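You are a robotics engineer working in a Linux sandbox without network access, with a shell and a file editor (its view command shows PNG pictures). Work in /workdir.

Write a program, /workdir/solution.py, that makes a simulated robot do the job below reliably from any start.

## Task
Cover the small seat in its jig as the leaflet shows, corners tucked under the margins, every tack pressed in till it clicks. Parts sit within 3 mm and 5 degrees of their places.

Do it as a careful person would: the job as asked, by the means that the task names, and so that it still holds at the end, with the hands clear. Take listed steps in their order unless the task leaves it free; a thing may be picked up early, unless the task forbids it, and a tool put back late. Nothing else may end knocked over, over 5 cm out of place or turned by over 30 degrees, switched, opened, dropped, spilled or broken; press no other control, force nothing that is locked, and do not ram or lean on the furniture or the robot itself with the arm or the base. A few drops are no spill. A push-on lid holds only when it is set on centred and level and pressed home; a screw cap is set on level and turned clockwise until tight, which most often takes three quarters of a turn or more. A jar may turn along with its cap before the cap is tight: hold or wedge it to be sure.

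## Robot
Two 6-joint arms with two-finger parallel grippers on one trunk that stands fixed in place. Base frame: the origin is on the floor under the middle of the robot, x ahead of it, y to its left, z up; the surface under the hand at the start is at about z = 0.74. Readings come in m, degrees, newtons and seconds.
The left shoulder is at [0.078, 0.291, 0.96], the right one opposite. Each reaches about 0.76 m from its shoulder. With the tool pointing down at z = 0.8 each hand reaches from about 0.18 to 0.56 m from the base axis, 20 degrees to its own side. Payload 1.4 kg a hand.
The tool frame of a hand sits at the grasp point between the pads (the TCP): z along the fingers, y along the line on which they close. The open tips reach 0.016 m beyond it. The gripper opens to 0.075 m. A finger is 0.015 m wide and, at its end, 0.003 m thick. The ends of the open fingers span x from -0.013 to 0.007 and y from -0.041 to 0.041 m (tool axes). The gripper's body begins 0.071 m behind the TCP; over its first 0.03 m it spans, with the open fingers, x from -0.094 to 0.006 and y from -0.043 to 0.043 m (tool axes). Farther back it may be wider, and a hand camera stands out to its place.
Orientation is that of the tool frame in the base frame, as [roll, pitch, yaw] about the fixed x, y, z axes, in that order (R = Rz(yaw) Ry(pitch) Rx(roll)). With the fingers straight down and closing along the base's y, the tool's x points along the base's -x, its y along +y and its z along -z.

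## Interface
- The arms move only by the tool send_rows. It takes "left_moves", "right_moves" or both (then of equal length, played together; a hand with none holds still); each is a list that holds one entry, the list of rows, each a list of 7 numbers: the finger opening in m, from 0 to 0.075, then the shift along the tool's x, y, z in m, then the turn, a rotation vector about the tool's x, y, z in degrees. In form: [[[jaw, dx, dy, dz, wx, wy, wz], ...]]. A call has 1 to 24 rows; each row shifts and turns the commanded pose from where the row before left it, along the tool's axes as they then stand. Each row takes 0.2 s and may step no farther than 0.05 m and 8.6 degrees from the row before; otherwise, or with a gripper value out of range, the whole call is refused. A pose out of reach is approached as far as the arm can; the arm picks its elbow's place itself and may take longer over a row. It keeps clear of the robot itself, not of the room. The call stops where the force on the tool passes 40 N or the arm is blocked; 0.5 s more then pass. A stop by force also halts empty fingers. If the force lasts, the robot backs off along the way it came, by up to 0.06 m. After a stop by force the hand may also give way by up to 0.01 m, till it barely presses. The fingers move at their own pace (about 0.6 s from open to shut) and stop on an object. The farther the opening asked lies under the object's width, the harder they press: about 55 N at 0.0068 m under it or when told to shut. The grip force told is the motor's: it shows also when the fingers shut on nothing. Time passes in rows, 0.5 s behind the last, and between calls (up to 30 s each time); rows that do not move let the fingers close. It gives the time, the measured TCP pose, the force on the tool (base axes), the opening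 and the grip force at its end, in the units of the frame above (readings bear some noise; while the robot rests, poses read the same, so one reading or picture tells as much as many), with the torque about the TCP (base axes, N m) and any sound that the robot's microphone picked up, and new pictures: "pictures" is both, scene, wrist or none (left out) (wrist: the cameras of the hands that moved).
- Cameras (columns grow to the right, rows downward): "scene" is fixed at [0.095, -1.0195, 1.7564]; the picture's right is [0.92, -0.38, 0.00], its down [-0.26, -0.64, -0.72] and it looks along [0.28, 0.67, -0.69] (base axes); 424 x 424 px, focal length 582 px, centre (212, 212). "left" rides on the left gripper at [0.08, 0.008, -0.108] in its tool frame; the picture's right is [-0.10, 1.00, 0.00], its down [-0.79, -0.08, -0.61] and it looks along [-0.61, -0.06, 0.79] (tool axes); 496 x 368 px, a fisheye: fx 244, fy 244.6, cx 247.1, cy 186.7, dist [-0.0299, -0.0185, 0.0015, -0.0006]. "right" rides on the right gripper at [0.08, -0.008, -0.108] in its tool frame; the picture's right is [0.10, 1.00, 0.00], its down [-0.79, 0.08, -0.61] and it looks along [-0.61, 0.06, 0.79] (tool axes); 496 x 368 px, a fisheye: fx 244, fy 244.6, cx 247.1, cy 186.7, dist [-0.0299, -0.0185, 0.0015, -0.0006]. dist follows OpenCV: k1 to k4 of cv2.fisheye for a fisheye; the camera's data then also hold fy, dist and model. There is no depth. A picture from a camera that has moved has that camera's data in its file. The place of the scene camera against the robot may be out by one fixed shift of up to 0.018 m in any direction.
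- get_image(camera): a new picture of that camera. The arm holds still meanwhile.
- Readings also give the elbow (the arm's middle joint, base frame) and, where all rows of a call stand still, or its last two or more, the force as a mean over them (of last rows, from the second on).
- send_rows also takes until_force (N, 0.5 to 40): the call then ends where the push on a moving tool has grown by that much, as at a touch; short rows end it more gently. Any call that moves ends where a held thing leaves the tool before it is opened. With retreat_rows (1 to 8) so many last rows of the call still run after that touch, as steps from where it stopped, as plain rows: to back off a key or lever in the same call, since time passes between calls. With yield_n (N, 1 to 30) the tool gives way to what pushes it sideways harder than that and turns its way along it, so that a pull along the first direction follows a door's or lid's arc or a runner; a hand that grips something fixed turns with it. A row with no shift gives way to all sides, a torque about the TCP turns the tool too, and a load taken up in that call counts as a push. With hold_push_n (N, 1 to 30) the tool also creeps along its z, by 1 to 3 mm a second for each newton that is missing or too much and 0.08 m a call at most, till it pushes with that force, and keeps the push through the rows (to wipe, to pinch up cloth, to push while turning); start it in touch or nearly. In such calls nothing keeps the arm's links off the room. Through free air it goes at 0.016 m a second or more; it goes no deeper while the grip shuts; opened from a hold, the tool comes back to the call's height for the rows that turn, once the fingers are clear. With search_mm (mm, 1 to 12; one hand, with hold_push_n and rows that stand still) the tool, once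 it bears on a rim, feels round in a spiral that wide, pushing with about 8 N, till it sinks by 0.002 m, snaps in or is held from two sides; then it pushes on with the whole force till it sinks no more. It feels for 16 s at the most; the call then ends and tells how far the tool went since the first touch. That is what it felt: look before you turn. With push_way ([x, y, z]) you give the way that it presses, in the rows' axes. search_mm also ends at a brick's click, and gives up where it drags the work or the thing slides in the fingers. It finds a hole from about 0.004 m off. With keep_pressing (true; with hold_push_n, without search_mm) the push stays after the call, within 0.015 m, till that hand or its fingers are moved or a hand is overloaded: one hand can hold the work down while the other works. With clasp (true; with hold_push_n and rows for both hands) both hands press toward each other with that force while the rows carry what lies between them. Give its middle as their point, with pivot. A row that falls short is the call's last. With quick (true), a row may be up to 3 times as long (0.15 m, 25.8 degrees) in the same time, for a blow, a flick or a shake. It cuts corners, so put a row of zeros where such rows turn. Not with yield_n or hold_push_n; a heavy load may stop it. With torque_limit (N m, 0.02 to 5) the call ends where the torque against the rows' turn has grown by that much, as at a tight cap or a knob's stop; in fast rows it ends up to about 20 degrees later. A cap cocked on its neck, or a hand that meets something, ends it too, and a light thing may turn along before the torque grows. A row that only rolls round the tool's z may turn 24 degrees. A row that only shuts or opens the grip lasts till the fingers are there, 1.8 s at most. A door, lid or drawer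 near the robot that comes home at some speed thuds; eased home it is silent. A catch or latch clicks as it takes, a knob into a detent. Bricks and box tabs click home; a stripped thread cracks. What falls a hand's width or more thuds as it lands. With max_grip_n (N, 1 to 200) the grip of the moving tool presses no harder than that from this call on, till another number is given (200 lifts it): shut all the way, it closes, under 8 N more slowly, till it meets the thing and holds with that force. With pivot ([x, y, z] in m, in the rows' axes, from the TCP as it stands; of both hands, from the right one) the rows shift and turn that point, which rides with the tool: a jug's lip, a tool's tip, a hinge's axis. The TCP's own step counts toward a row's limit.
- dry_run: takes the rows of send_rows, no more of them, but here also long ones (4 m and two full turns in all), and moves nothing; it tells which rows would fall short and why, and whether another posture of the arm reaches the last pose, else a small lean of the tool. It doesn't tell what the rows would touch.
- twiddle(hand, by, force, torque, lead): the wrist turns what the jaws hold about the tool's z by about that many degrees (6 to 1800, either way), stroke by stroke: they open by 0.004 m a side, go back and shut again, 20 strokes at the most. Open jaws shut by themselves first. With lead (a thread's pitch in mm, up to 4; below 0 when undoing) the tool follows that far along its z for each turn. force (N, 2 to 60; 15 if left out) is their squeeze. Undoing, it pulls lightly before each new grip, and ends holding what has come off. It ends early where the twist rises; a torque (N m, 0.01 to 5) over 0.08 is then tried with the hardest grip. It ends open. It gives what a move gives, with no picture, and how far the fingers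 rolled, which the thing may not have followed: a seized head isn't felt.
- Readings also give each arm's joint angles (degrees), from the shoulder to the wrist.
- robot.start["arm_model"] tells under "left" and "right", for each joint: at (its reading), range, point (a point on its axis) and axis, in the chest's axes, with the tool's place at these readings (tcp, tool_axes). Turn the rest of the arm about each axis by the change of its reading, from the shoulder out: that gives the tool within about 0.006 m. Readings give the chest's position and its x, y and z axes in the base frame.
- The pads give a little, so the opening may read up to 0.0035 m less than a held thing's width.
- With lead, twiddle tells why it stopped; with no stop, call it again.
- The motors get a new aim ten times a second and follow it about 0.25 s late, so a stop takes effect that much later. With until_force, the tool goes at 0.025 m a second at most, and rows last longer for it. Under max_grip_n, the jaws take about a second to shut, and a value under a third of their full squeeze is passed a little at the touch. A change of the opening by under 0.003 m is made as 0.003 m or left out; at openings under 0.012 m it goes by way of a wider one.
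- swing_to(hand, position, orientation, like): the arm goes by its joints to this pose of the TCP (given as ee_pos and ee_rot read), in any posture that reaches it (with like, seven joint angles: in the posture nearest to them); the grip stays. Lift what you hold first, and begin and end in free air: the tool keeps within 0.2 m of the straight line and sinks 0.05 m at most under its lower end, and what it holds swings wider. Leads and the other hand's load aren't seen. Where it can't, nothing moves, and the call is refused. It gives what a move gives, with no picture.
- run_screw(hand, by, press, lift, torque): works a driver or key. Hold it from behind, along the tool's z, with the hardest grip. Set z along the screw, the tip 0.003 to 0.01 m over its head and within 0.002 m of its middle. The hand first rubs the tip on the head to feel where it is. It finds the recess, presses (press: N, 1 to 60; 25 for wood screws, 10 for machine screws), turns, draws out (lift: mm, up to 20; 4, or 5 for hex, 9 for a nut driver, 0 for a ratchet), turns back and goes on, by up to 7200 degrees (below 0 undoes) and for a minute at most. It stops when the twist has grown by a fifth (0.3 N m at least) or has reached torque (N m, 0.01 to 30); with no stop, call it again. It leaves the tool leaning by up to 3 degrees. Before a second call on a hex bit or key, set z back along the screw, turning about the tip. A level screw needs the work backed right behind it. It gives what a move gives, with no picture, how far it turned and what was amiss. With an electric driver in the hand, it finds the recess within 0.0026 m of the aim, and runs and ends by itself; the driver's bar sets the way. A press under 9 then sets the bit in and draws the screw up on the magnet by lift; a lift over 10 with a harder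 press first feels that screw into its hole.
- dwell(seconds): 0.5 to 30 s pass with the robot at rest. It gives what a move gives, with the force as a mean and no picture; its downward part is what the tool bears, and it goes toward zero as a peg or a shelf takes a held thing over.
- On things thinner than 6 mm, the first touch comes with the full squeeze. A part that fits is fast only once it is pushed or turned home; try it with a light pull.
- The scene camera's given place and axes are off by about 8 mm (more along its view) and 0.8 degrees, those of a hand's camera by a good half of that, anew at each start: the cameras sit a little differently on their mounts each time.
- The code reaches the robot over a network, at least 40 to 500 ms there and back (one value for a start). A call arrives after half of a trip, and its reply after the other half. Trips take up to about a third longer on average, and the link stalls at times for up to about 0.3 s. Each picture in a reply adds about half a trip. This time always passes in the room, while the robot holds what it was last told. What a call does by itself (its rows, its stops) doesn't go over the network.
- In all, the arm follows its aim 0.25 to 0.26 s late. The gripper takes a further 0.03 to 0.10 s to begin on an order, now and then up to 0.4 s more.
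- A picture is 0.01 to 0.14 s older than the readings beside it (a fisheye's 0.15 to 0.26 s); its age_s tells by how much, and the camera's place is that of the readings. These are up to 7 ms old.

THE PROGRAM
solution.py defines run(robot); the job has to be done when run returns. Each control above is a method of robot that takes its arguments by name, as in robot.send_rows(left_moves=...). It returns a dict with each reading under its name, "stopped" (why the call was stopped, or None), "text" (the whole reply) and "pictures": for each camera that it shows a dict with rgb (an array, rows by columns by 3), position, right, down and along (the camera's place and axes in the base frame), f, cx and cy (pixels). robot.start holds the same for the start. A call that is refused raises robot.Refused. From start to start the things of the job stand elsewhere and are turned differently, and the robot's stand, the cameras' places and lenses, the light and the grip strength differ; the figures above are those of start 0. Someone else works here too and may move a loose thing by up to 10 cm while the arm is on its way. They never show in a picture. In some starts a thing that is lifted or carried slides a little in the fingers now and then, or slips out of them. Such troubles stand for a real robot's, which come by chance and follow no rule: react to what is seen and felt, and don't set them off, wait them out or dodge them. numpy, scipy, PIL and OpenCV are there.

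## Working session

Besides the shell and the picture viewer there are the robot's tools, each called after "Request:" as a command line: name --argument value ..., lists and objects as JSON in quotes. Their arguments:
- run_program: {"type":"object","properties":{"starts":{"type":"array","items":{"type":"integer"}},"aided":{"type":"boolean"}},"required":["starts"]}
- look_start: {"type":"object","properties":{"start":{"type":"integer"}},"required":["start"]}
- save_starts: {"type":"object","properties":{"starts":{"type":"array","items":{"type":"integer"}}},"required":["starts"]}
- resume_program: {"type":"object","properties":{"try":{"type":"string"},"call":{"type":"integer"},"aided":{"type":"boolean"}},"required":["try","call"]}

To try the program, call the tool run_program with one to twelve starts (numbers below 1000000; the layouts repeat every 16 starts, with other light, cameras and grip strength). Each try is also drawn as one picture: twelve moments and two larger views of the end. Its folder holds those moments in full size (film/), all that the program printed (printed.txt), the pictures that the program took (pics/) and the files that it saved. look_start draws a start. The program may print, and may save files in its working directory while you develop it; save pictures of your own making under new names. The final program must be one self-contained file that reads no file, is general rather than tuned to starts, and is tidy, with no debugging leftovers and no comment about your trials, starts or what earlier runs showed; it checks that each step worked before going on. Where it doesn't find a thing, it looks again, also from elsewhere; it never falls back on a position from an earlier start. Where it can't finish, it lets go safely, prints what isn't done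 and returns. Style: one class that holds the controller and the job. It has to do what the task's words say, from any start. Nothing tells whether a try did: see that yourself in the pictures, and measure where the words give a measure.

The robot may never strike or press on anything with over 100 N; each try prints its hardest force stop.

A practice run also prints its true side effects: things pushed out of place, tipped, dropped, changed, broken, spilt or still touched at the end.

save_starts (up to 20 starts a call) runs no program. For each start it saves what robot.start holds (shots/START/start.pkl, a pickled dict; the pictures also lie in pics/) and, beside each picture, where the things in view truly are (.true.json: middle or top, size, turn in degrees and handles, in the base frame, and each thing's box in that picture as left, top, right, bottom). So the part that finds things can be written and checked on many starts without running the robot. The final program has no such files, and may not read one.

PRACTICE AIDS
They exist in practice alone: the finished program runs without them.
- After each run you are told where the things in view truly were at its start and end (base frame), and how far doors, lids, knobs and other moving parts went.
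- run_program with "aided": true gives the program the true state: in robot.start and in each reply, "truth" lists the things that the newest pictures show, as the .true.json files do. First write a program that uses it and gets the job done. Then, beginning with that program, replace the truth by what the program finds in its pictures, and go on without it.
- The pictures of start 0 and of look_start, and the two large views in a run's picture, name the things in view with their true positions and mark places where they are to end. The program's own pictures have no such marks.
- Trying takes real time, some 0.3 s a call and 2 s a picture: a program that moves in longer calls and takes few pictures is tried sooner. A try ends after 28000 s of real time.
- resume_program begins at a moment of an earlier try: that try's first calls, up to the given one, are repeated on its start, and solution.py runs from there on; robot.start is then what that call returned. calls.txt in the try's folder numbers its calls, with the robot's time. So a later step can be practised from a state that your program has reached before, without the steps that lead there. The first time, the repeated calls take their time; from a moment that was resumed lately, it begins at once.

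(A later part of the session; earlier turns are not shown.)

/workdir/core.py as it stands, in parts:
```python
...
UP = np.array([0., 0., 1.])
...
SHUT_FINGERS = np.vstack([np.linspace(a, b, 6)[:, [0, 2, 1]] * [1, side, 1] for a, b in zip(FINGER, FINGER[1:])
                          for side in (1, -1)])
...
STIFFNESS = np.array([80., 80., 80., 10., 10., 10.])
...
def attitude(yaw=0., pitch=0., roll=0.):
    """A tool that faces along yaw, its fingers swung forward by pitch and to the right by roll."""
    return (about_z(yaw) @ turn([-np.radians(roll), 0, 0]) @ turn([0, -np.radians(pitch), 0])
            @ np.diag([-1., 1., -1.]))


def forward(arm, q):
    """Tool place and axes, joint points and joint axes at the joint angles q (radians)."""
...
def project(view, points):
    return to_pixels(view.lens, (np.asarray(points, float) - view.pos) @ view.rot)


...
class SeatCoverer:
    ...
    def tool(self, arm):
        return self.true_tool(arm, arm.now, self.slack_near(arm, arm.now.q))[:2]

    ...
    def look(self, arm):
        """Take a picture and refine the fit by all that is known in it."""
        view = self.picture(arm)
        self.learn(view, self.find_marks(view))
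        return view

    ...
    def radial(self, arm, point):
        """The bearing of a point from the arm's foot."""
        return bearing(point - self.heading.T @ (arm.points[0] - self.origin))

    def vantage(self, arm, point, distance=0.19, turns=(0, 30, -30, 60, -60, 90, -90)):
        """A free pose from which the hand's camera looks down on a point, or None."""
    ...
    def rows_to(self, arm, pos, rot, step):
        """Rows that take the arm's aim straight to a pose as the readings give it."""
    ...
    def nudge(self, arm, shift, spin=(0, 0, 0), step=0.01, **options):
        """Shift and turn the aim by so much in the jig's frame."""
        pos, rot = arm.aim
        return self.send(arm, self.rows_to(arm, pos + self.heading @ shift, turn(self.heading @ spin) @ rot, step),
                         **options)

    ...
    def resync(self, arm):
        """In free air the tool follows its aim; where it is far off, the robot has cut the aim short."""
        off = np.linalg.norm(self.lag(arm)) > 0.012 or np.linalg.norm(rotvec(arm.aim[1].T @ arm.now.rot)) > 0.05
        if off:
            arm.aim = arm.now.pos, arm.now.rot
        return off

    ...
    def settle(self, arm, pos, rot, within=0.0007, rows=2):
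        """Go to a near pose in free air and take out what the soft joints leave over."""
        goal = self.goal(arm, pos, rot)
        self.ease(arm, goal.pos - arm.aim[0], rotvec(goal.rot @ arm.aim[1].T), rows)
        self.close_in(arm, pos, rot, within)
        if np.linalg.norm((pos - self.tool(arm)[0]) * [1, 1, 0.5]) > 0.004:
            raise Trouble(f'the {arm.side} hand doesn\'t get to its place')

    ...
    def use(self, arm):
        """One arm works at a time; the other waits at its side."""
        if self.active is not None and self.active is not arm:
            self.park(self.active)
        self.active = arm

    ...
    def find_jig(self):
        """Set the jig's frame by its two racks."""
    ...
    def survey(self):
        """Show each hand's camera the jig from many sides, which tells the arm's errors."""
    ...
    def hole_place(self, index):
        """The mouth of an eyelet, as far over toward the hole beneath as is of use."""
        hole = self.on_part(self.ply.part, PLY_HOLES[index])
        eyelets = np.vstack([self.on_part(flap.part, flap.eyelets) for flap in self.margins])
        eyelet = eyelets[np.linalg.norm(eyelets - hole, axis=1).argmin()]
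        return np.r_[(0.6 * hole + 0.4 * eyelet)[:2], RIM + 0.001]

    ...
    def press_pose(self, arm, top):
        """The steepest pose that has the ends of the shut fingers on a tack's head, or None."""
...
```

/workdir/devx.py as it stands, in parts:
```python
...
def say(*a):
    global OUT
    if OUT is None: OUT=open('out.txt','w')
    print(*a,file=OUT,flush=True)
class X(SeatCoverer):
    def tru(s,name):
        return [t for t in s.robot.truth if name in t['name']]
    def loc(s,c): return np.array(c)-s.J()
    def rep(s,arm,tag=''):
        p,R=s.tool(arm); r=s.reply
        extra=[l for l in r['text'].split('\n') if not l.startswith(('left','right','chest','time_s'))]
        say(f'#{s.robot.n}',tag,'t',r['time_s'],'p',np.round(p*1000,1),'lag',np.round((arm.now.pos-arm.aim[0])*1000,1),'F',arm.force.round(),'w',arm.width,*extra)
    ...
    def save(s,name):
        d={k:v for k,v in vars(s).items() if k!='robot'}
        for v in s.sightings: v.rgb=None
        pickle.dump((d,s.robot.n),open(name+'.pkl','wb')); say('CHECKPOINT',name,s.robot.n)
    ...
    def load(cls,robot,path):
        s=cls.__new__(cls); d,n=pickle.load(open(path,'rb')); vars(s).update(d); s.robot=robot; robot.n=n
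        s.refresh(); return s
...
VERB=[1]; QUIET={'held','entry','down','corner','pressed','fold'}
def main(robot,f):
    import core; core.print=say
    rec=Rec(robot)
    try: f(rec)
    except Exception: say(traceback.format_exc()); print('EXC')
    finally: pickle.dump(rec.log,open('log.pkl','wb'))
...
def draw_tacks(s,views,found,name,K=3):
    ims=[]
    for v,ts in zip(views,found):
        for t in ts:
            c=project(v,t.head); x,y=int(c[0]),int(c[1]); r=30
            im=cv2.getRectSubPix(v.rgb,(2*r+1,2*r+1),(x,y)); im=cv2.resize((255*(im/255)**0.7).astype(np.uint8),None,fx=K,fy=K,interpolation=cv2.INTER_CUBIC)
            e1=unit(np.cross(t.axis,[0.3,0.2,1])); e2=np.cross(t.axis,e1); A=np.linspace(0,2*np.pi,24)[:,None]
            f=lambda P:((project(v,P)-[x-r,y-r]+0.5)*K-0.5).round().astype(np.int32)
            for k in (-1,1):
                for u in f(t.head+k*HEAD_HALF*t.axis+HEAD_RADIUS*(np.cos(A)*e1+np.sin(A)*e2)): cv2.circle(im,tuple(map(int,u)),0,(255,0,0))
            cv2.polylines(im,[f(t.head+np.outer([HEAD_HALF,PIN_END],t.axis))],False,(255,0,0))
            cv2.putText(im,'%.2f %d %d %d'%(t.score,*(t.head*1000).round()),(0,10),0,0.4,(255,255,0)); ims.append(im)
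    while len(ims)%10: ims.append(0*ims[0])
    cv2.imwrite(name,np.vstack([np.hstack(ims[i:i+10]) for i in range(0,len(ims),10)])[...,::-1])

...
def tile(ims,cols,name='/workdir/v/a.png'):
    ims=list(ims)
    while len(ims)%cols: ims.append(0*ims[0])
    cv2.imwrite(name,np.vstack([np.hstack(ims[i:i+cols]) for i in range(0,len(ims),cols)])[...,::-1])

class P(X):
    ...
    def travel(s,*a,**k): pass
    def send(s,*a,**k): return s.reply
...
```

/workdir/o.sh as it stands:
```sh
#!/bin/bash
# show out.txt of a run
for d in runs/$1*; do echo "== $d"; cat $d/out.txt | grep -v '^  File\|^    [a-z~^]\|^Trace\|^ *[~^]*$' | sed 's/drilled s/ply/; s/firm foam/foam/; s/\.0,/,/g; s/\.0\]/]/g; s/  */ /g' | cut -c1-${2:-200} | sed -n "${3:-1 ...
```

Request:
resume_program --try "031_start0" --call 187 --aided true

```text
start 0: the program ran to its end; ended at 509 s after 47 calls; force stops 1, the hardest at 40 N; side effects: none; picture: runs/034_start0/film.png
truly, at the start (base frame, m): firm foam slab middle [0.535, 0.225, 0.775], turned -90.0 degrees; drilled seat ply middle [0.535, -0.385, 0.765], turned -90.0 degrees; press tack middle [0.369, 0.065, 0.76], turned 102.0 degrees; press tack middle [0.4, 0.233, 0.76], turned 176.0 degrees; press tack middle [0.331, 0.334, 0.76], turned -90.0 degrees; press tack middle [0.453, 0.385, 0.748], turned 67.0 degrees; press tack middle [0.41, 0.267, 0.76], turned 49.0 degrees; press tack middle [0.34, -0.099, 0.76], turned -162.0 degrees; press tack middle [0.287, -0.024, 0.751], turned 170.0 degrees; press tack middle [0.334, -0.478, 0.76], turned 177.0 degrees; press tack middle [0.323, -0.291, 0.76], turned -22.0 degrees; press tack middle [0.315, -0.232, 0.76], turned -87.0 degrees; front linen margin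 middle [0.403, -0.08, 0.812], turned to -35.1 degrees (shut -60.0, open 93.0); front right linen corner middle [0.418, -0.197, 0.811], turned to -35.1 degrees (shut -60.0, open 93.0); front left linen corner middle [0.418, 0.037, 0.811], turned to -35.1 degrees (shut -60.0, open 93.0); right linen margin middle [0.51, -0.211, 0.812], turned to -35.1 degrees (shut -60.0, open 93.0)
truly, at the end (base frame, m): firm foam slab middle [0.509, -0.078, 0.771], turned -90.0 degrees; drilled seat ply middle [0.51, -0.079, 0.79], turned -90.0 degrees; press tack middle [0.372, 0.065, 0.76], turned 15.0 degrees; press tack middle [0.4, 0.236, 0.76], turned 90.0 degrees; press tack middle [0.335, 0.334, 0.76], turned -3.0 degrees; press tack middle [0.453, 0.385, 0.748], turned 67.0 degrees; press tack middle [0.413, 0.265, 0.76], turned -37.0 degrees; press tack middle [0.434, -0.139, 0.798], turned -180.0 degrees; press tack middle [0.287, -0.024, 0.751], turned 170.0 degrees; press tack middle [0.334, -0.475, 0.76], turned 90.0 degrees; press tack middle [0.325, -0.288, 0.76], turned 65.0 degrees; press tack middle [0.318, -0.232, 0.76], turned 0.0 degrees; front right linen corner middle [0.437, -0.176, 0.796], turned to 90.6 degrees (shut -60.0, open 93.0); front linen margin middle [0.43, -0.079, 0.798], turned to 90.5 degrees (shut -60.0, open 93.0); right linen margin middle [0.509, -0.183, 0.798], turned to 90.8 degrees (shut -60.0, open 93.0); covering jig middle [0.48, -0.08, 0.753], turned -90.0 degrees
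truly, parts that move: front linen margin turns from -60 (shut) to 93 (open) degrees: -35.1 at the start, -35.1 to 93 on the way, 90.5 at the end; front right linen corner turns from -60 (shut) to 93 (open) degrees: -35.1 at the start, -35.1 to 93 on the way, 90.6 at the end; front left linen corner turns from -60 (shut) to 93 (open) degrees: -35.1 at the start, -35.1 to -35.1 on the way, -35.1 at the end; right linen margin turns from -60 (shut) to 93 (open) degrees: -35.1 at the start, -35.1 to 91.2 on the way, 90.8 at the end
```

```bash
cd /workdir && ./o.sh 034_start0 200
```

```text
== runs/034_start0
#190 over 0.001 t 449.6 p [-77. -59.4 78. ] lag [-0. -0.2 1.4] F [-1. 0. 0.] w 0.0
#191 blow 0.012 4N t 450.6 p [-78.1 -60.3 75.2] lag [3.2 1.4 8.3] F [-1. -0. 3.] w 0.0
 [('firm ', [-1, 2, 19], 0, None), ('drill', [-1, 2, 38], 0, None), ('press', [-77, -58, 47], 3, None), ('front', [-80, 1, 46], None, 91.1)]
#194 up t 452.9 p [-77.8 -60.4 94.2] lag [-0.6 -1.8 -2.3] F [ 1. -0. -1.] w 0.0
 [('firm ', [-1, 2, 19], 0, None), ('drill', [-1, 2, 38], 0, None), ('press', [-77, -58, 47], 0, None), ('front', [-80, 1, 46], None, 91.1)]
#197 over 0.001 t 458.2 p [-77. -58.7 76.6] lag [-0.6 -0.6 -0.2] F [-1. 0. -0.] w 0.0
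#198 blow 0.025 9N t 459.3 p [-77.1 -58.4 72.4] lag [ 9. 5.1 18.1] F [ 0. -0. 7.] w 0.0
 [('firm ', [-1, 2, 18], 0, None), ('drill', [-1, 2, 36], 0, None), ('press', [-77, -58, 45], 1, None), ('front', [-80, 1, 45], None, 93.0)]
#201 up t 461.7 p [-77.3 -58.6 94.5] lag [-0.8 -0.6 -2.3] F [-1. -1. -0.] w 0.0
 [('firm ', [-1, 2, 19], 0, None), ('drill', [-1, 2, 38], 0, None), ('press', [-77, -58, 47], 0, None), ('front', [-80, 1, 46], None, 91.2)]
#207 over 0.004 t 474.4 p [-76.6 -59.2 80.4] lag [ 0.4 -0.4 1. ] F [-2. -1. 1.] w 0.0
#208 blow 0.025 9N t 475.4 p [-79. -60.7 72.9] lag [ 6.9 3.5 15.4] F [-1. -0. 3.] w 0.0
 [('firm ', [-1, 2, 18], 0, None), ('drill', [0, 2, 37], 0, None), ('press', [-77, -58, 45], 3, None), ('front', [-80, 1, 45], None, 93.0)]
#211 up t 477.9 p [-78.6 -60.2 96. ] lag [-1.6 -1.6 -3.3] F [-0. -0. -1.] w 0.0
 [('firm ', [-1, 2, 19], 0, None), ('drill', [0, 2, 38], 0, None), ('press', [-77, -58, 47], 0, None), ('front', [-80, 1, 46], None, 91.2)]
#215 over 0.004 t 485.6 p [-76.8 -58.8 78.9] lag [-0.5 -0.5 -0.3] F [0. 0. 0.] w 0.0
#216 blow 0.04 15N t 486.7 p [-77.5 -58.9 71.7] lag [14.2 8.4 29.1] F [-1. -0. 11.] w 0.0
 [('firm ', [-1, 2, 18], 0, None), ('drill', [0, 2, 36], 0, None), ('press', [-76, -58, 44], 2, None), ('front', [-80, 1, 45], None, 93.0)]
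#219 up t 489.4 p [-77. -58.4 94.9] lag [-0.6 -0.3 -4.3] F [ 1. 0. -0.] w 0.0
 [('firm ', [-1, 2, 19], 0, None), ('drill', [0, 2, 38], 0, None), ('press', [-77, -58, 47], 0, None), ('front', [-80, 1, 46], None, 91.2)]
#224 over 0.008 t 499.5 p [-76.9 -58.9 84. ] lag [ 0.5 -0.2 -0. ] F [ 1. -1. -0.] w 0.0
#225 blow 0.048 18N t 500.6 p [-81.4 -62.2 71.6] lag [13.6 7.8 30.6] F [-2. -0. 11.] w 0.0 heard: snap
 [('firm ', [-1, 2, 19], 0, None), ('drill', [-1, 2, 38], 0, None), ('press', [-77, -58, 45], 1, None), ('front', [-80, 1, 45], None, 91.8)]
#228 up t 503.2 p [-78.3 -60.3 101.3] lag [-0.9 -1.8 -2.7] F [-1. -0. -1.] w 0.0
 [('firm ', [-1, 2, 19], 0, None), ('drill', [-1, 2, 38], 0, None), ('press', [-77, -58, 46], 0, None), ('front', [-80, 1, 46], None, 91.2)]
#230 over 0.015 t 506.1 p [-76.9 -59.6 90.5] lag [ 0.2 -0.6 -0. ] F [ 1. -0. 1.] w 0.0
#231 blow 0.048 18N t 507.2 p [-83.5 -63.7 74.4] lag [0. 0. 0.] F [1. 1. 0.] w 0.0038 stops so far: 1, the hardest at 40 N stopped in row 2 (right hand): the force on the tool passed its limit at 40 N
 [('firm ', [-1, 2, 19], 0, None), ('drill', [0, 1, 38], 0, None), ('press', [-76, -59, 46], 0, None), ('front', [-80, 1, 46], None, 90.5)]
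#233 up t 508.6 p [-84.7 -65.4 89.1] lag [-1.1 -1.9 -5.4] F [ 0. 1. -0.] w 0.0 stops so far: 1, the hardest at 40 N
 [('firm ', [-1, 2, 19], 0, None), ('drill', [0, 1, 38], 0, None), ('press', [-76, -59, 46], 0, None), ('front', [-80, 1, 46], None, 90.5)]
```

```bash
cd /workdir && cat > solution.py <<'E'
import sys; sys.path.insert(0,'/workdir')
from devx import *
def job(r):
    s=X.load(r,'/workdir/runs/031_start0/stood.pkl'); VERB[0]=0
    A=s.arms['right']; L=s.arms['left']
    def tr():
        T=r.get_image(camera='scene')['truth']
        return [(t['name'][:5],np.round(s.loc(t['centre'])*1000).astype(int).tolist(),t.get('tilt'),t.get('now')) for t in T if ('tack' in t['name'] and t['centre'][2]>0.78) or 'ply' in t['name'] or 'front linen' in t['name']]
    def bend(top):
        q=A.now.q; p0,_,points,axes=forward(A,q); lever=p0+s.heading@(top-s.tool(A)[0])-points
        b=np.cross(axes,lever)@(-UP)/STIFFNESS; return q,b,np.linalg.norm(forward(A,q+b)[0]-p0)
    def blow(gap,d,pitch=5):
        top=s.hole_place(3)+0.012*UP
        rot=attitude(s.radial(A,top),pitch); points=SHUT_FINGERS@rot.T; pos=top-points[points[:,2]<points[:,2].min()+0.0003].mean(0)
        s.travel(A,pos+0.03*UP,rot,jaw=0.); s.settle(A,pos+gap*UP,rot,rows=3); aim=A.aim
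        s.nudge(A,-d*UP,step=0.15 if d>0.05 else 0.05,rest=1,**({'quick':True} if d>0.05 else {})); s.rep(A,f'blow {gap} {d} {pitch}')
        h=s.reply.get('heard')
        s.send(A,s.rows_to(A,*aim,0.02)); s.resync(A); s.nudge(A,0.02*UP); say('     ',tr())
        return h
    def unsnap():
        top=np.array([-0.045,-0.058,0.043]); pos,rot=s.press_pose(A,top+0.012*UP); pos=pos-0.012*UP
        s.travel(A,pos+0.035*UP,rot,jaw=0.); s.settle(A,pos+0.002*UP,rot,rows=3); s.nudge(A,-0.004*UP)
        q,b,per=bend(top)
        for F in (8,14,20,26,32,38):
            s.send(A,s.rows_to(A,*forward(A,q+F*b)[:2],0.02),rest=3); s.rep(A,f'push ply {F}'); h=s.reply.get('heard'); T=tr(); say('     ',T)
            if s.reply['stopped'] or h or T[0][1][2]<33: break
        if not s.reply['stopped']: s.send(A,s.rows_to(A,*forward(A,q)[:2],0.02)); s.rep(A,'off')
        s.nudge(A,0.04*UP); say('     ',tr())
    s.look(A)
    for gap,d in ((0.004,0.048),(0.006,0.048),(0.008,0.048),(0.011,0.048),(0.015,0.048),(0.02,0.048)):
        if blow(gap,d): break
    unsnap()
    for gap,d in ((0.002,0.07),(0.004,0.07),(0.008,0.07),(0.015,0.07),(0.025,0.07)):
        blow(gap,d)
def run(robot): main(robot,job)
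E
```

```text
(no output)
```

Request:
resume_program --try "031_start0" --call 187 --aided true

```text
start 0: the program ran to its end; ended at 558 s after 74 calls; force stops 2, the hardest at 40 N; side effects: none; picture: runs/035_start0/film.png
truly, at the start (base frame, m): firm foam slab middle [0.535, 0.225, 0.775], turned -90.0 degrees; drilled seat ply middle [0.535, -0.385, 0.765], turned -90.0 degrees; press tack middle [0.369, 0.065, 0.76], turned 102.0 degrees; press tack middle [0.4, 0.233, 0.76], turned 176.0 degrees; press tack middle [0.331, 0.334, 0.76], turned -90.0 degrees; press tack middle [0.453, 0.385, 0.748], turned 67.0 degrees; press tack middle [0.41, 0.267, 0.76], turned 49.0 degrees; press tack middle [0.34, -0.099, 0.76], turned -162.0 degrees; press tack middle [0.287, -0.024, 0.751], turned 170.0 degrees; press tack middle [0.334, -0.478, 0.76], turned 177.0 degrees; press tack middle [0.323, -0.291, 0.76], turned -22.0 degrees; press tack middle [0.315, -0.232, 0.76], turned -87.0 degrees; front linen margin middle [0.403, -0.08, 0.812], turned to -35.1 degrees (shut -60.0, open 93.0); front right linen corner middle [0.418, -0.197, 0.811], turned to -35.1 degrees (shut -60.0, open 93.0); front left linen corner middle [0.418, 0.037, 0.811], turned to -35.1 degrees (shut -60.0, open 93.0); right linen margin middle [0.51, -0.211, 0.812], turned to -35.1 degrees (shut -60.0, open 93.0)
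truly, at the end (base frame, m): firm foam slab middle [0.51, -0.078, 0.771], turned -90.0 degrees; drilled seat ply middle [0.511, -0.078, 0.79], turned -90.0 degrees; press tack middle [0.372, 0.065, 0.76], turned 15.0 degrees; press tack middle [0.4, 0.236, 0.76], turned 90.0 degrees; press tack middle [0.335, 0.334, 0.76], turned -3.0 degrees; press tack middle [0.453, 0.385, 0.748], turned 67.0 degrees; press tack middle [0.413, 0.265, 0.76], turned -37.0 degrees; press tack middle [0.435, -0.138, 0.798], turned 178.0 degrees; press tack middle [0.287, -0.024, 0.751], turned 170.0 degrees; press tack middle [0.334, -0.475, 0.76], turned 90.0 degrees; press tack middle [0.325, -0.288, 0.76], turned 65.0 degrees; press tack middle [0.318, -0.232, 0.76], turned 0.0 degrees; front right linen corner middle [0.438, -0.176, 0.796], turned to 90.6 degrees (shut -60.0, open 93.0); front linen margin middle [0.431, -0.079, 0.798], turned to 90.4 degrees (shut -60.0, open 93.0); right linen margin middle [0.51, -0.183, 0.798], turned to 91.1 degrees (shut -60.0, open 93.0); covering jig middle [0.48, -0.08, 0.753], turned -90.0 degrees
truly, parts that move: front linen margin turns from -60 (shut) to 93 (open) degrees: -35.1 at the start, -35.1 to 93 on the way, 90.4 at the end; front right linen corner turns from -60 (shut) to 93 (open) degrees: -35.1 at the start, -35.1 to 92.9 on the way, 90.6 at the end; front left linen corner turns from -60 (shut) to 93 (open) degrees: -35.1 at the start, -35.1 to -35.1 on the way, -35.1 at the end; right linen margin turns from -60 (shut) to 93 (open) degrees: -35.1 at the start, -35.1 to 91.3 on the way, 91.1 at the end
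```

```bash
cd /workdir && ./o.sh 035_start0 230
```

```text
== runs/035_start0
#192 blow 0.004 0.048 5 t 453.0 p [-76. -59.1 71. ] lag [ 1.6 -0.4 40.4] F [ 0. 1. 18.] w 0.0
 [('drill', [0, 2, 38], 0, None), ('press', [-76, -58, 47], 0, None), ('front', [-80, 1, 46], None, 91.2)]
#199 blow 0.006 0.048 5 t 463.2 p [-75. -57.8 72.3] lag [ 2.7 0.8 39. ] F [-1. -1. 18.] w 0.0 heard: snap
 [('drill', [0, 2, 38], 0, None), ('press', [-76, -58, 46], 0, None), ('front', [-79, 1, 46], None, 91.0)]
#208 push ply 8 t 477.5 p [-44.7 -58.8 58.7] lag [ 9. 4.1 19.9] F [0. 0. 6.] w 0.0
 [('drill', [0, 2, 37], 0, None), ('press', [-76, -58, 45], 1, None), ('front', [-79, 1, 45], None, 93.0)]
#210 push ply 14 t 479.1 p [-45. -59.2 57.5] lag [16.2 7.6 34.9] F [ 0. 1. 11.] w 0.0
 [('drill', [0, 2, 36], 1, None), ('press', [-76, -58, 45], 1, None), ('front', [-80, 1, 45], None, 93.0)]
#212 push ply 20 t 480.8 p [-45.1 -59.1 56.4] lag [24.1 11.7 49.5] F [ 1. -0. 17.] w 0.0
 [('drill', [0, 2, 36], 1, None), ('press', [-76, -58, 44], 1, None), ('front', [-80, 1, 45], None, 93.0)]
#214 push ply 26 t 482.1 p [-44. -58.9 57.8] lag [0. 0. 0.] F [3. 2. 3.] w 0.0038 heard: pop stops so far: 1, the hardest at 40 N stopped in row 3 (right hand): the force on the tool passed its limit at 40 N (the readings are from
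 [('drill', [-1, 2, 35], 0, None), ('press', [-77, -58, 44], 3, None), ('front', [-80, 1, 45], None, 93.0)]
 [('drill', [-1, 2, 38], 0, None), ('press', [-77, -58, 47], 0, None), ('front', [-80, 1, 46], None, 91.2)]
#222 blow 0.002 0.07 5 t 494.5 p [-75.6 -59.4 69.1] lag [ 0.2 -1.1 58.5] F [-3. -2. 28.] w 0.0 stops so far: 1, the hardest at 40 N
 [('drill', [0, 2, 38], 0, None), ('press', [-76, -57, 47], 0, None), ('front', [-79, 1, 46], None, 91.2)]
#231 blow 0.004 0.07 5 t 509.6 p [-75. -58.8 69.6] lag [ 0.1 -0.4 55.1] F [-4. -1. 28.] w 0.0 heard: snap stops so far: 1, the hardest at 40 N
 [('drill', [0, 2, 38], 0, None), ('press', [-76, -58, 46], 0, None), ('front', [-79, 1, 46], None, 91.2)]
#240 blow 0.008 0.07 5 t 524.7 p [-76.2 -58.4 70.7] lag [-1.2 0.9 51.9] F [-3. -2. 25.] w 0.0 stops so far: 1, the hardest at 40 N
 [('drill', [1, 2, 38], 0, None), ('press', [-75, -58, 46], 0, None), ('front', [-79, 1, 46], None, 91.2)]
#250 blow 0.015 0.07 5 t 542.3 p [-74.6 -58.5 71.4] lag [ 0.6 -0.2 45.9] F [-2. -1. 23.] w 0.0 stops so far: 1, the hardest at 40 N
 [('drill', [1, 2, 38], 0, None), ('press', [-75, -58, 46], 0, None), ('front', [-79, 1, 46], None, 90.5)]
#258 blow 0.025 0.07 5 t 555.0 p [-73.7 -56.8 75.3] lag [0. 0. 0.] F [ 1. -0. 0.] w 0.0 stops so far: 2, the hardest at 40 N stopped in row 2 (right hand): the force on the tool passed its limit at 40 N (the readings are from afte
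 [('drill', [1, 2, 38], 0, None), ('press', [-75, -58, 46], 0, None), ('front', [-79, 1, 46], None, 90.4)]
```

```bash
cd /workdir && nproc && free -g | head -2 && cat > solution.py <<'E'
import sys; sys.path.insert(0,'/workdir')
from devx import *
def job(r):
    s=X(r); VERB[0]=0
    s.find_jig(); s.survey(); s.save('survey')
    data=[]; T={}
    def keep(v,place):
        ts=[(s.loc(t['centre']),t['yaw'],t['tilt']) for t in s.tru('tack')]
        data.append((Bag(**{k:(w.astype(np.uint8) if k=='rgb' else w) for k,w in vars(v).items() if k in('side','reading','rgb','width','pos','rot','lens','free','tool_pos','tool_rot')}),place,ts))
        for t in ts:
            T[tuple(np.round(t[0]/0.001))]=t
    for side,sg in (('left',1),('right',-1)):
        A=s.arms[side]; s.use(A); T.clear()
        for y in (0.44,0.27,0.09):
            place=np.array([-0.14,sg*y,0.]); pose=s.vantage(A,place,distance=0.23)
            if pose is None: say('no vantage',place); continue
            s.travel(A,*pose,jaw=0.06); keep(s.look(A),None)
        L=[]
        for t in T.values():
            if t[0][1]*sg>=0 and all(np.linalg.norm(t[0]-u[0])>0.008 for u in L): L.append(t)
        for t in sorted(L,key=lambda t:abs(t[0][1])):
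            for turns,d in (((0,30,-30,60,-60),0.17),((70,-70,50,-50,90,-90),0.15)):
                pose=s.vantage(A,t[0],distance=d,turns=turns)
                if pose is None: say('no vantage',t); continue
                try: s.travel(A,*pose,jaw=0.06)
                except Trouble as e: say(e); continue
                keep(s.look(A),t[0])
    pickle.dump(data,open('tackviews.pkl','wb'))
def run(robot): main(robot,job)
E
```

```text
2
               total        used        free      shared  buff/cache   available
Mem:               3           0           3           0           0           3
```

Request:
run_program --starts '[18,19,20,21,26,32]' --aided true

```text
start 18: the program ran to its end; ended at 238 s after 103 calls; force stops 0; side effects: none; picture: runs/036_start18/film.png
truly, at the start (base frame, m): firm foam slab middle [0.535, 0.275, 0.775], turned -90.0 degrees; drilled seat ply middle [0.535, -0.335, 0.765], turned -90.0 degrees; press tack middle [0.29, 0.115, 0.75], turned -173.0 degrees; press tack middle [0.354, 0.441, 0.748], turned 165.0 degrees; press tack middle [0.312, 0.213, 0.76], turned -88.0 degrees; press tack middle [0.284, 0.028, 0.748], turned -50.0 degrees; press tack middle [0.366, 0.23, 0.766], turned -10.0 degrees; press tack middle [0.351, -0.142, 0.76], turned -3.0 degrees; press tack middle [0.343, -0.504, 0.748], turned 4.0 degrees; press tack middle [0.331, -0.398, 0.76], turned 135.0 degrees; press tack middle [0.332, -0.245, 0.76], turned -3.0 degrees; press tack middle [0.357, -0.206, 0.76], turned -167.0 degrees; front left linen corner middle [0.418, 0.087, 0.811], turned to -35.1 degrees (shut -60.0, open 93.0); left linen margin middle [0.51, 0.101, 0.812], turned to -35.1 degrees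 (shut -60.0, open 93.0); front linen margin middle [0.404, -0.03, 0.812], turned to -35.1 degrees (shut -60.0, open 93.0); back left linen corner middle [0.602, 0.087, 0.811], turned to -35.1 degrees (shut -60.0, open 93.0)
truly, at the end (base frame, m): firm foam slab middle [0.535, 0.275, 0.775], turned -90.0 degrees; drilled seat ply middle [0.535, -0.335, 0.765], turned -90.0 degrees; press tack middle [0.29, 0.115, 0.75], turned -173.0 degrees; press tack middle [0.354, 0.441, 0.748], turned 165.0 degrees; press tack middle [0.312, 0.213, 0.76], turned -88.0 degrees; press tack middle [0.284, 0.028, 0.748], turned -50.0 degrees; press tack middle [0.366, 0.23, 0.766], turned -10.0 degrees; press tack middle [0.351, -0.142, 0.76], turned -3.0 degrees; press tack middle [0.343, -0.504, 0.748], turned 4.0 degrees; press tack middle [0.331, -0.398, 0.76], turned 135.0 degrees; press tack middle [0.332, -0.245, 0.76], turned -3.0 degrees; press tack middle [0.357, -0.206, 0.76], turned -167.0 degrees; front right linen corner middle [0.418, -0.147, 0.811], turned to -35.1 degrees (shut -60.0, open 93.0); loose thread middle [0.567, 0.674, 0.741]
truly, parts that move: front left linen corner turns from -60 (shut) to 93 (open) degrees: -35.1 at the start, -35.1 to -35.1 on the way, -35.1 at the end; left linen margin turns from -60 (shut) to 93 (open) degrees: -35.1 at the start, -35.1 to -35.1 on the way, -35.1 at the end; front linen margin turns from -60 (shut) to 93 (open) degrees: -35.1 at the start, -35.1 to -35.1 on the way, -35.1 at the end; back left linen corner turns from -60 (shut) to 93 (open) degrees: -35.1 at the start, -35.1 to -35.1 on the way, -35.1 at the end; front right linen corner turns from -60 (shut) to 93 (open) degrees: -35.1 at the start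, -35.1 to -35.1 on the way, -35.1 at the end; right linen margin turns from -60 (shut) to 93 (open) degrees: -35.1 at the start, -35.1 to -35.1 on the way, -35.1 at the end; back right linen corner turns from -60 (shut) to 93 (open) degrees: -35.1 at the start, -35.1 to -35.1 on the way, -35.1 at the end; yellow air stapler magazine slide slides from 0 (shut) to 110 (open) mm: 0 at the start, 0 to 0 on the way, 0 at the end

start 19: the program ran to its end; ended at 244 s after 99 calls; force stops 0; side effects: none; picture: runs/036_start19/film.png
truly, at the start (base frame, m): firm foam slab middle [0.535, 0.175, 0.775], turned -90.0 degrees; drilled seat ply middle [0.535, -0.435, 0.765], turned -90.0 degrees; press tack middle [0.33, -0.166, 0.76], turned 52.0 degrees; press tack middle [0.374, -0.131, 0.76], turned -82.0 degrees; press tack middle [0.285, 0.162, 0.748], turned -13.0 degrees; press tack middle [0.285, 0.109, 0.748], turned -24.0 degrees; press tack middle [0.355, 0.33, 0.751], turned 99.0 degrees; press tack middle [0.367, -0.309, 0.76], turned -89.0 degrees; press tack middle [0.279, -0.404, 0.751], turned -179.0 degrees; press tack middle [0.366, -0.599, 0.748], turned -126.0 degrees; press tack middle [0.382, -0.561, 0.76], turned -53.0 degrees; press tack middle [0.324, -0.459, 0.76], turned -16.0 degrees; front right linen corner middle [0.418, -0.247, 0.811], turned to -35.1 degrees (shut -60.0, open 93.0); front linen margin middle [0.403, -0.13, 0.812], turned to -35.1 degrees (shut -60.0, open 93.0); front left linen corner middle [0.418, -0.013, 0.811], turned to -35.1 degrees (shut -60.0, open 93.0); right linen margin middle [0.51, -0.261, 0.812], turned to -35.1 degrees (shut -60.0, open 93.0)
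truly, at the end (base frame, m): firm foam slab middle [0.535, 0.175, 0.775], turned -90.0 degrees; drilled seat ply middle [0.535, -0.435, 0.765], turned -90.0 degrees; press tack middle [0.355, 0.33, 0.751], turned 99.0 degrees; press tack middle [0.366, -0.599, 0.748], turned -126.0 degrees; press tack middle [0.382, -0.561, 0.76], turned -53.0 degrees; press tack middle [0.324, -0.459, 0.76], turned -16.0 degrees; yellow air stapler magazine slide middle [0.365, 0.768, 0.762], slid to 0.0 (shut 0.0, open 0.11); front right linen corner middle [0.418, -0.247, 0.811], turned to -35.1 degrees (shut -60.0, open 93.0); right linen margin middle [0.51, -0.261, 0.812], turned to -35.1 degrees (shut -60.0, open 93.0); yellow air stapler hose coupler middle [0.256, 0.832, 0.762], turned -82.0 degrees
truly, parts that move: front right linen corner turns from -60 (shut) to 93 (open) degrees: -35.1 at the start, -35.1 to -35.1 on the way, -35.1 at the end; front linen margin turns from -60 (shut) to 93 (open) degrees: -35.1 at the start, -35.1 to -35.1 on the way, -35.1 at the end; front left linen corner turns from -60 (shut) to 93 (open) degrees: -35.1 at the start, -35.1 to -35.1 on the way, -35.1 at the end; right linen margin turns from -60 (shut) to 93 (open) degrees: -35.1 at the start, -35.1 to -35.1 on the way, -35.1 at the end; back right linen corner turns from -60 (shut) to 93 (open) degrees: -35.1 at the start, -35.1 to -35.1 on the way, -35.1 at the end; yellow air stapler magazine slide slides from 0 (shut) to 110 (open) mm: 0 at the start, 0 to 0 on the way, 0 at the end; yellow air stapler trigger turns from 0 (shut) to 14 (open) degrees: -0 at the start, -0 to -0 on the way, -0 at the end; left linen margin turns from -60 (shut) to 93 (open) degrees: -35.1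 at the start, -35.1 to -35.1 on the way, -35.1 at the end

start 20: the program ran to its end; ended at 243 s after 105 calls; force stops 0; side effects: none; picture: runs/036_start20/film.png
truly, at the start (base frame, m): firm foam slab middle [0.535, 0.125, 0.775], turned -90.0 degrees; drilled seat ply middle [0.535, -0.485, 0.765], turned -90.0 degrees; press tack middle [0.32, -0.176, 0.76], turned -106.0 degrees; press tack middle [0.399, 0.132, 0.76], turned -9.0 degrees; press tack middle [0.289, 0.084, 0.75], turned -172.0 degrees; press tack middle [0.408, 0.06, 0.76], turned 91.0 degrees; press tack middle [0.325, 0.142, 0.76], turned 0.0 degrees; press tack middle [0.306, -0.581, 0.76], turned -5.0 degrees; press tack middle [0.398, -0.58, 0.76], turned 86.0 degrees; press tack middle [0.288, -0.302, 0.748], turned -103.0 degrees; press tack middle [0.285, -0.495, 0.751], turned 137.0 degrees; press tack middle [0.369, -0.322, 0.76], turned -56.0 degrees; front right linen corner middle [0.418, -0.297, 0.811], turned to -35.1 degrees (shut -60.0, open 93.0); front left linen corner middle [0.418, -0.063, 0.811], turned to -35.1 degrees (shut -60.0, open 93.0); left linen margin middle [0.51, -0.049, 0.812], turned to -35.1 degrees (shut -60.0, open 93.0); right linen margin middle [0.51, -0.311, 0.812], turned to -35.1 degrees (shut -60.0, open 93.0)
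truly, at the end (base frame, m): firm foam slab middle [0.535, 0.125, 0.775], turned -90.0 degrees; drilled seat ply middle [0.535, -0.485, 0.765], turned -90.0 degrees; press tack middle [0.32, -0.176, 0.76], turned -106.0 degrees; press tack middle [0.399, 0.132, 0.76], turned -9.0 degrees; press tack middle [0.289, 0.084, 0.75], turned -172.0 degrees; press tack middle [0.408, 0.06, 0.76], turned 91.0 degrees; press tack middle [0.325, 0.142, 0.76], turned 0.0 degrees; press tack middle [0.306, -0.581, 0.76], turned -5.0 degrees; press tack middle [0.398, -0.58, 0.76], turned 86.0 degrees; press tack middle [0.288, -0.302, 0.748], turned -103.0 degrees; press tack middle [0.285, -0.495, 0.751], turned 137.0 degrees; press tack middle [0.369, -0.322, 0.76], turned -56.0 degrees; front right linen corner middle [0.418, -0.297, 0.811], turned to -35.1 degrees (shut -60.0, open 93.0); yellow air stapler magazine slide middle [0.365, 0.718, 0.762], slid to 0.0 (shut 0.0, open 0.11); right linen margin middle [0.51, -0.311, 0.812], turned to -35.1 degrees (shut -60.0, open 93.0); yellow air stapler hose coupler middle [0.256, 0.782, 0.762], turned -82.0 degrees
truly, parts that move: front right linen corner turns from -60 (shut) to 93 (open) degrees: -35.1 at the start, -35.1 to -35.1 on the way, -35.1 at the end; front left linen corner turns from -60 (shut) to 93 (open) degrees: -35.1 at the start, -35.1 to -35.1 on the way, -35.1 at the end; left linen margin turns from -60 (shut) to 93 (open) degrees: -35.1 at the start, -35.1 to -35.1 on the way, -35.1 at the end; right linen margin turns from -60 (shut) to 93 (open) degrees: -35.1 at the start, -35.1 to -35.1 on the way, -35.1 at the end; yellow air stapler magazine slide slides from 0 (shut) to 110 (open) mm: 0 at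 the start, 0 to 0 on the way, 0 at the end; front linen margin turns from -60 (shut) to 93 (open) degrees: -35.1 at the start, -35.1 to -35.1 on the way, -35.1 at the end; back right linen corner turns from -60 (shut) to 93 (open) degrees: -35.1 at the start, -35.1 to -35.1 on the way, -35.1 at the end; back left linen corner turns from -60 (shut) to 93 (open) degrees: -35.1 at the start, -35.1 to -35.1 on the way, -35.1 at the end

start 21: the program ran to its end; ended at 209 s after 100 calls; force stops 0; side effects: none; picture: runs/036_start21/film.png
truly, at the start (base frame, m): firm foam slab middle [0.535, 0.275, 0.775], turned -90.0 degrees; drilled seat ply middle [0.535, -0.335, 0.765], turned -90.0 degrees; press tack middle [0.431, 0.426, 0.748], turned -75.0 degrees; press tack middle [0.284, 0.385, 0.748], turned 46.0 degrees; press tack middle [0.304, 0.02, 0.76], turned 24.0 degrees; press tack middle [0.314, 0.298, 0.76], turned -14.0 degrees; press tack middle [0.462, 0.422, 0.748], turned -177.0 degrees; press tack middle [0.29, -0.194, 0.751], turned 136.0 degrees; press tack middle [0.367, 0.003, 0.76], turned 84.0 degrees; press tack middle [0.339, -0.36, 0.76], turned 37.0 degrees; press tack middle [0.303, -0.097, 0.76], turned 62.0 degrees; press tack middle [0.409, -0.379, 0.76], turned 180.0 degrees; front left linen corner middle [0.418, 0.087, 0.811], turned to -35.1 degrees (shut -60.0, open 93.0); left linen margin middle [0.51, 0.101, 0.812], turned to -35.1 degrees (shut -60.0, open 93.0); front right linen corner middle [0.418, -0.147, 0.811], turned to -35.1 degrees (shut -60.0, open 93.0); right linen margin middle [0.51, -0.161, 0.812], turned to -35.1 degrees (shut -60.0, open 93.0)
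truly, at the end (base frame, m): firm foam slab middle [0.535, 0.275, 0.775], turned -90.0 degrees; drilled seat ply middle [0.535, -0.335, 0.765], turned -90.0 degrees; press tack middle [0.431, 0.426, 0.748], turned -75.0 degrees; press tack middle [0.284, 0.385, 0.748], turned 46.0 degrees; press tack middle [0.304, 0.02, 0.76], turned 24.0 degrees; press tack middle [0.314, 0.298, 0.76], turned -14.0 degrees; press tack middle [0.462, 0.422, 0.748], turned -177.0 degrees; press tack middle [0.29, -0.194, 0.751], turned 136.0 degrees; press tack middle [0.367, 0.003, 0.76], turned 84.0 degrees; press tack middle [0.339, -0.36, 0.76], turned 37.0 degrees; press tack middle [0.303, -0.097, 0.76], turned 62.0 degrees; press tack middle [0.409, -0.379, 0.76], turned 180.0 degrees; front right linen corner middle [0.418, -0.147, 0.811], turned to -35.1 degrees (shut -60.0, open 93.0); right linen margin middle [0.51, -0.161, 0.812], turned to -35.1 degrees (shut -60.0, open 93.0); back right linen corner middle [0.602, -0.147, 0.811], turned to -35.1 degrees (shut -60.0, open 93.0); front linen margin middle [0.404, -0.03, 0.812], turned to -35.1 degrees (shut -60.0, open 93.0)
truly, parts that move: front left linen corner turns from -60 (shut) to 93 (open) degrees: -35.1 at the start, -35.1 to -35.1 on the way, -35.1 at the end; left linen margin turns from -60 (shut) to 93 (open) degrees: -35.1 at the start, -35.1 to -35.1 on the way, -35.1 at the end; front right linen corner turns from -60 (shut) to 93 (open) degrees: -35.1 at the start, -35.1 to -35.1 on the way, -35.1 at the end; right linen margin turns from -60 (shut) to 93 (open) degrees: -35.1 at the start, -35.1 to -35.1 on the way, -35.1 at the end; front linen margin turns from -60 (shut) to 93 (open) degrees: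 -35.1 at the start, -35.1 to -35.1 on the way, -35.1 at the end; back right linen corner turns from -60 (shut) to 93 (open) degrees: -35.1 at the start, -35.1 to -35.1 on the way, -35.1 at the end; back left linen corner turns from -60 (shut) to 93 (open) degrees: -35.1 at the start, -35.1 to -35.1 on the way, -35.1 at the end; yellow air stapler magazine slide slides from 0 (shut) to 110 (open) mm: 0 at the start, 0 to 0 on the way, 0 at the end

start 26: the program ran to its end; ended at 226 s after 104 calls; force stops 0; side effects: none; picture: runs/036_start26/film.png
truly, at the start (base frame, m): firm foam slab middle [0.485, 0.225, 0.775], turned -90.0 degrees; drilled seat ply middle [0.485, -0.385, 0.765], turned -90.0 degrees; press tack middle [0.299, 0.399, 0.748], turned -63.0 degrees; press tack middle [0.27, 0.195, 0.76], turned 80.0 degrees; press tack middle [0.336, 0.388, 0.748], turned -55.0 degrees; press tack middle [0.358, 0.242, 0.76], turned -4.0 degrees; press tack middle [0.229, 0.182, 0.748], turned 47.0 degrees; press tack middle [0.275, -0.521, 0.76], turned 2.0 degrees; press tack middle [0.234, -0.216, 0.751], turned 177.0 degrees; press tack middle [0.362, -0.507, 0.76], turned -55.0 degrees; press tack middle [0.257, -0.446, 0.76], turned -65.0 degrees; press tack middle [0.232, -0.332, 0.748], turned 62.0 degrees; front left linen corner middle [0.368, 0.037, 0.811], turned to -35.1 degrees (shut -60.0, open 93.0); front linen margin middle [0.353, -0.08, 0.812], turned to -35.1 degrees (shut -60.0, open 93.0); front right linen corner middle [0.368, -0.197, 0.811], turned to -35.1 degrees (shut -60.0, open 93.0); left linen margin middle [0.46, 0.051, 0.812], turned to -35.1 degrees (shut -60.0, open 93.0)
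truly, at the end (base frame, m): firm foam slab middle [0.485, 0.225, 0.775], turned -90.0 degrees; drilled seat ply middle [0.485, -0.385, 0.765], turned -90.0 degrees; press tack middle [0.299, 0.399, 0.748], turned -63.0 degrees; press tack middle [0.336, 0.388, 0.748], turned -55.0 degrees; press tack middle [0.275, -0.521, 0.76], turned 2.0 degrees; press tack middle [0.234, -0.216, 0.751], turned 177.0 degrees; press tack middle [0.362, -0.507, 0.76], turned -55.0 degrees; press tack middle [0.257, -0.446, 0.76], turned -65.0 degrees; press tack middle [0.232, -0.332, 0.748], turned 62.0 degrees; right linen margin middle [0.46, -0.211, 0.812], turned to -35.1 degrees (shut -60.0, open 93.0); yellow air stapler magazine slide middle [0.315, 0.818, 0.762], slid to 0.0 (shut 0.0, open 0.11); back right linen corner middle [0.552, -0.197, 0.811], turned to -35.1 degrees (shut -60.0, open 93.0)
truly, parts that move: front left linen corner turns from -60 (shut) to 93 (open) degrees: -35.1 at the start, -35.1 to -35.1 on the way, -35.1 at the end; front linen margin turns from -60 (shut) to 93 (open) degrees: -35.1 at the start, -35.1 to -35.1 on the way, -35.1 at the end; front right linen corner turns from -60 (shut) to 93 (open) degrees: -35.1 at the start, -35.1 to -35.1 on the way, -35.1 at the end; left linen margin turns from -60 (shut) to 93 (open) degrees: -35.1 at the start, -35.1 to -35.1 on the way, -35.1 at the end; back left linen corner turns from -60 (shut) to 93 (open) degrees: -35.1 at the start, -35.1 to -35.1 on the way, -35.1 at the end; yellow air stapler magazine slide slides from 0 (shut) to 110 (open) mm: 0 at the start, 0 to 0 on the way, 0 at the end; right linen margin turns from -60 (shut) to 93 (open) degrees: -35.1 at the start, -35.1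 to -35.1 on the way, -35.1 at the end; back right linen corner turns from -60 (shut) to 93 (open) degrees: -35.1 at the start, -35.1 to -35.1 on the way, -35.1 at the end

start 32: the program ran to its end; ended at 227 s after 100 calls; force stops 0; side effects: none; picture: runs/036_start32/film.png
truly, at the start (base frame, m): firm foam slab middle [0.535, 0.225, 0.775], turned -90.0 degrees; drilled seat ply middle [0.535, -0.385, 0.765], turned -90.0 degrees; press tack middle [0.369, 0.065, 0.76], turned 102.0 degrees; press tack middle [0.4, 0.233, 0.76], turned 176.0 degrees; press tack middle [0.331, 0.334, 0.76], turned -90.0 degrees; press tack middle [0.453, 0.385, 0.748], turned 67.0 degrees; press tack middle [0.41, 0.267, 0.76], turned 49.0 degrees; press tack middle [0.34, -0.099, 0.76], turned -162.0 degrees; press tack middle [0.287, -0.024, 0.751], turned 170.0 degrees; press tack middle [0.334, -0.478, 0.76], turned 177.0 degrees; press tack middle [0.323, -0.291, 0.76], turned -22.0 degrees; press tack middle [0.315, -0.232, 0.76], turned -87.0 degrees; front left linen corner middle [0.418, 0.037, 0.811], turned to -35.1 degrees (shut -60.0, open 93.0); front linen margin middle [0.403, -0.08, 0.812], turned to -35.1 degrees (shut -60.0, open 93.0); left linen margin middle [0.51, 0.051, 0.812], turned to -35.1 degrees (shut -60.0, open 93.0); front right linen corner middle [0.418, -0.197, 0.811], turned to -35.1 degrees (shut -60.0, open 93.0)
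truly, at the end (base frame, m): firm foam slab middle [0.535, 0.225, 0.775], turned -90.0 degrees; drilled seat ply middle [0.535, -0.385, 0.765], turned -90.0 degrees; press tack middle [0.331, 0.334, 0.76], turned -90.0 degrees; press tack middle [0.453, 0.385, 0.748], turned 67.0 degrees; press tack middle [0.41, 0.267, 0.76], turned 49.0 degrees; press tack middle [0.334, -0.478, 0.76], turned 177.0 degrees; right linen margin middle [0.51, -0.211, 0.812], turned to -35.1 degrees (shut -60.0, open 93.0); yellow air stapler magazine slide middle [0.365, 0.818, 0.762], slid to 0.0 (shut 0.0, open 0.11); back right linen corner middle [0.602, -0.197, 0.811], turned to -35.1 degrees (shut -60.0, open 93.0); front linen margin middle [0.403, -0.08, 0.812], turned to -35.1 degrees (shut -60.0, open 93.0); yellow air stapler hose coupler middle [0.256, 0.882, 0.762], turned -82.0 degrees
truly, parts that move: front left linen corner turns from -60 (shut) to 93 (open) degrees: -35.1 at the start, -35.1 to -35.1 on the way, -35.1 at the end; front linen margin turns from -60 (shut) to 93 (open) degrees: -35.1 at the start, -35.1 to -35.1 on the way, -35.1 at the end; left linen margin turns from -60 (shut) to 93 (open) degrees: -35.1 at the start, -35.1 to -35.1 on the way, -35.1 at the end; front right linen corner turns from -60 (shut) to 93 (open) degrees: -35.1 at the start, -35.1 to -35.1 on the way, -35.1 at the end; back left linen corner turns from -60 (shut) to 93 (open) degrees: -35.1 at the start, -35.1 to -35.1 on the way, -35.1 at the end; yellow air stapler magazine slide slides from 0 (shut) to 110 (open) mm: 0 at the start, 0 to 0 on the way, 0 at the end; right linen margin turns from -60 (shut) to 93 (open) degrees: -35.1 at the start, -35.1 to -35.1 on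 the way, -35.1 at the end; back right linen corner turns from -60 (shut) to 93 (open) degrees: -35.1 at the start, -35.1 to -35.1 on the way, -35.1 at the end
```

```bash
cd /workdir; for d in runs/036*; do echo $d; cut -c1-150 $d/out.txt | head; done
```

```text
runs/036_start18
CHECKPOINT survey 44
runs/036_start19
CHECKPOINT survey 44
runs/036_start20
CHECKPOINT survey 44
runs/036_start21
CHECKPOINT survey 44
runs/036_start26
CHECKPOINT survey 49
runs/036_start32
CHECKPOINT survey 45
```

```bash
cd /workdir && cat > t26.py <<'E'
from devx import *
import glob
ims=[]
for n in (18,19,20):
    D=pickle.load(open(f'runs/036_start{n}/tackviews.pkl','rb'))
    for v,place,ts in D:
        if place is None: continue
        c=project(v,place); r=24
        im=cv2.getRectSubPix(v.rgb,(2*r+1,2*r+1),(float(c[0]),float(c[1]))); im=cv2.resize((255*(im/255)**0.7).astype(np.uint8),None,fx=2.5,fy=2.5,interpolation=cv2.INTER_CUBIC)
        t=min(ts,key=lambda t:np.linalg.norm(t[0]-place))
        cv2.putText(im,'%d %d %d'%(n,t[1],t[2]),(0,10),0,0.4,(255,255,0)); ims.append(im)
print(len(ims)); tile(ims,10)
E
python3 t26.py
```

```text
60
```

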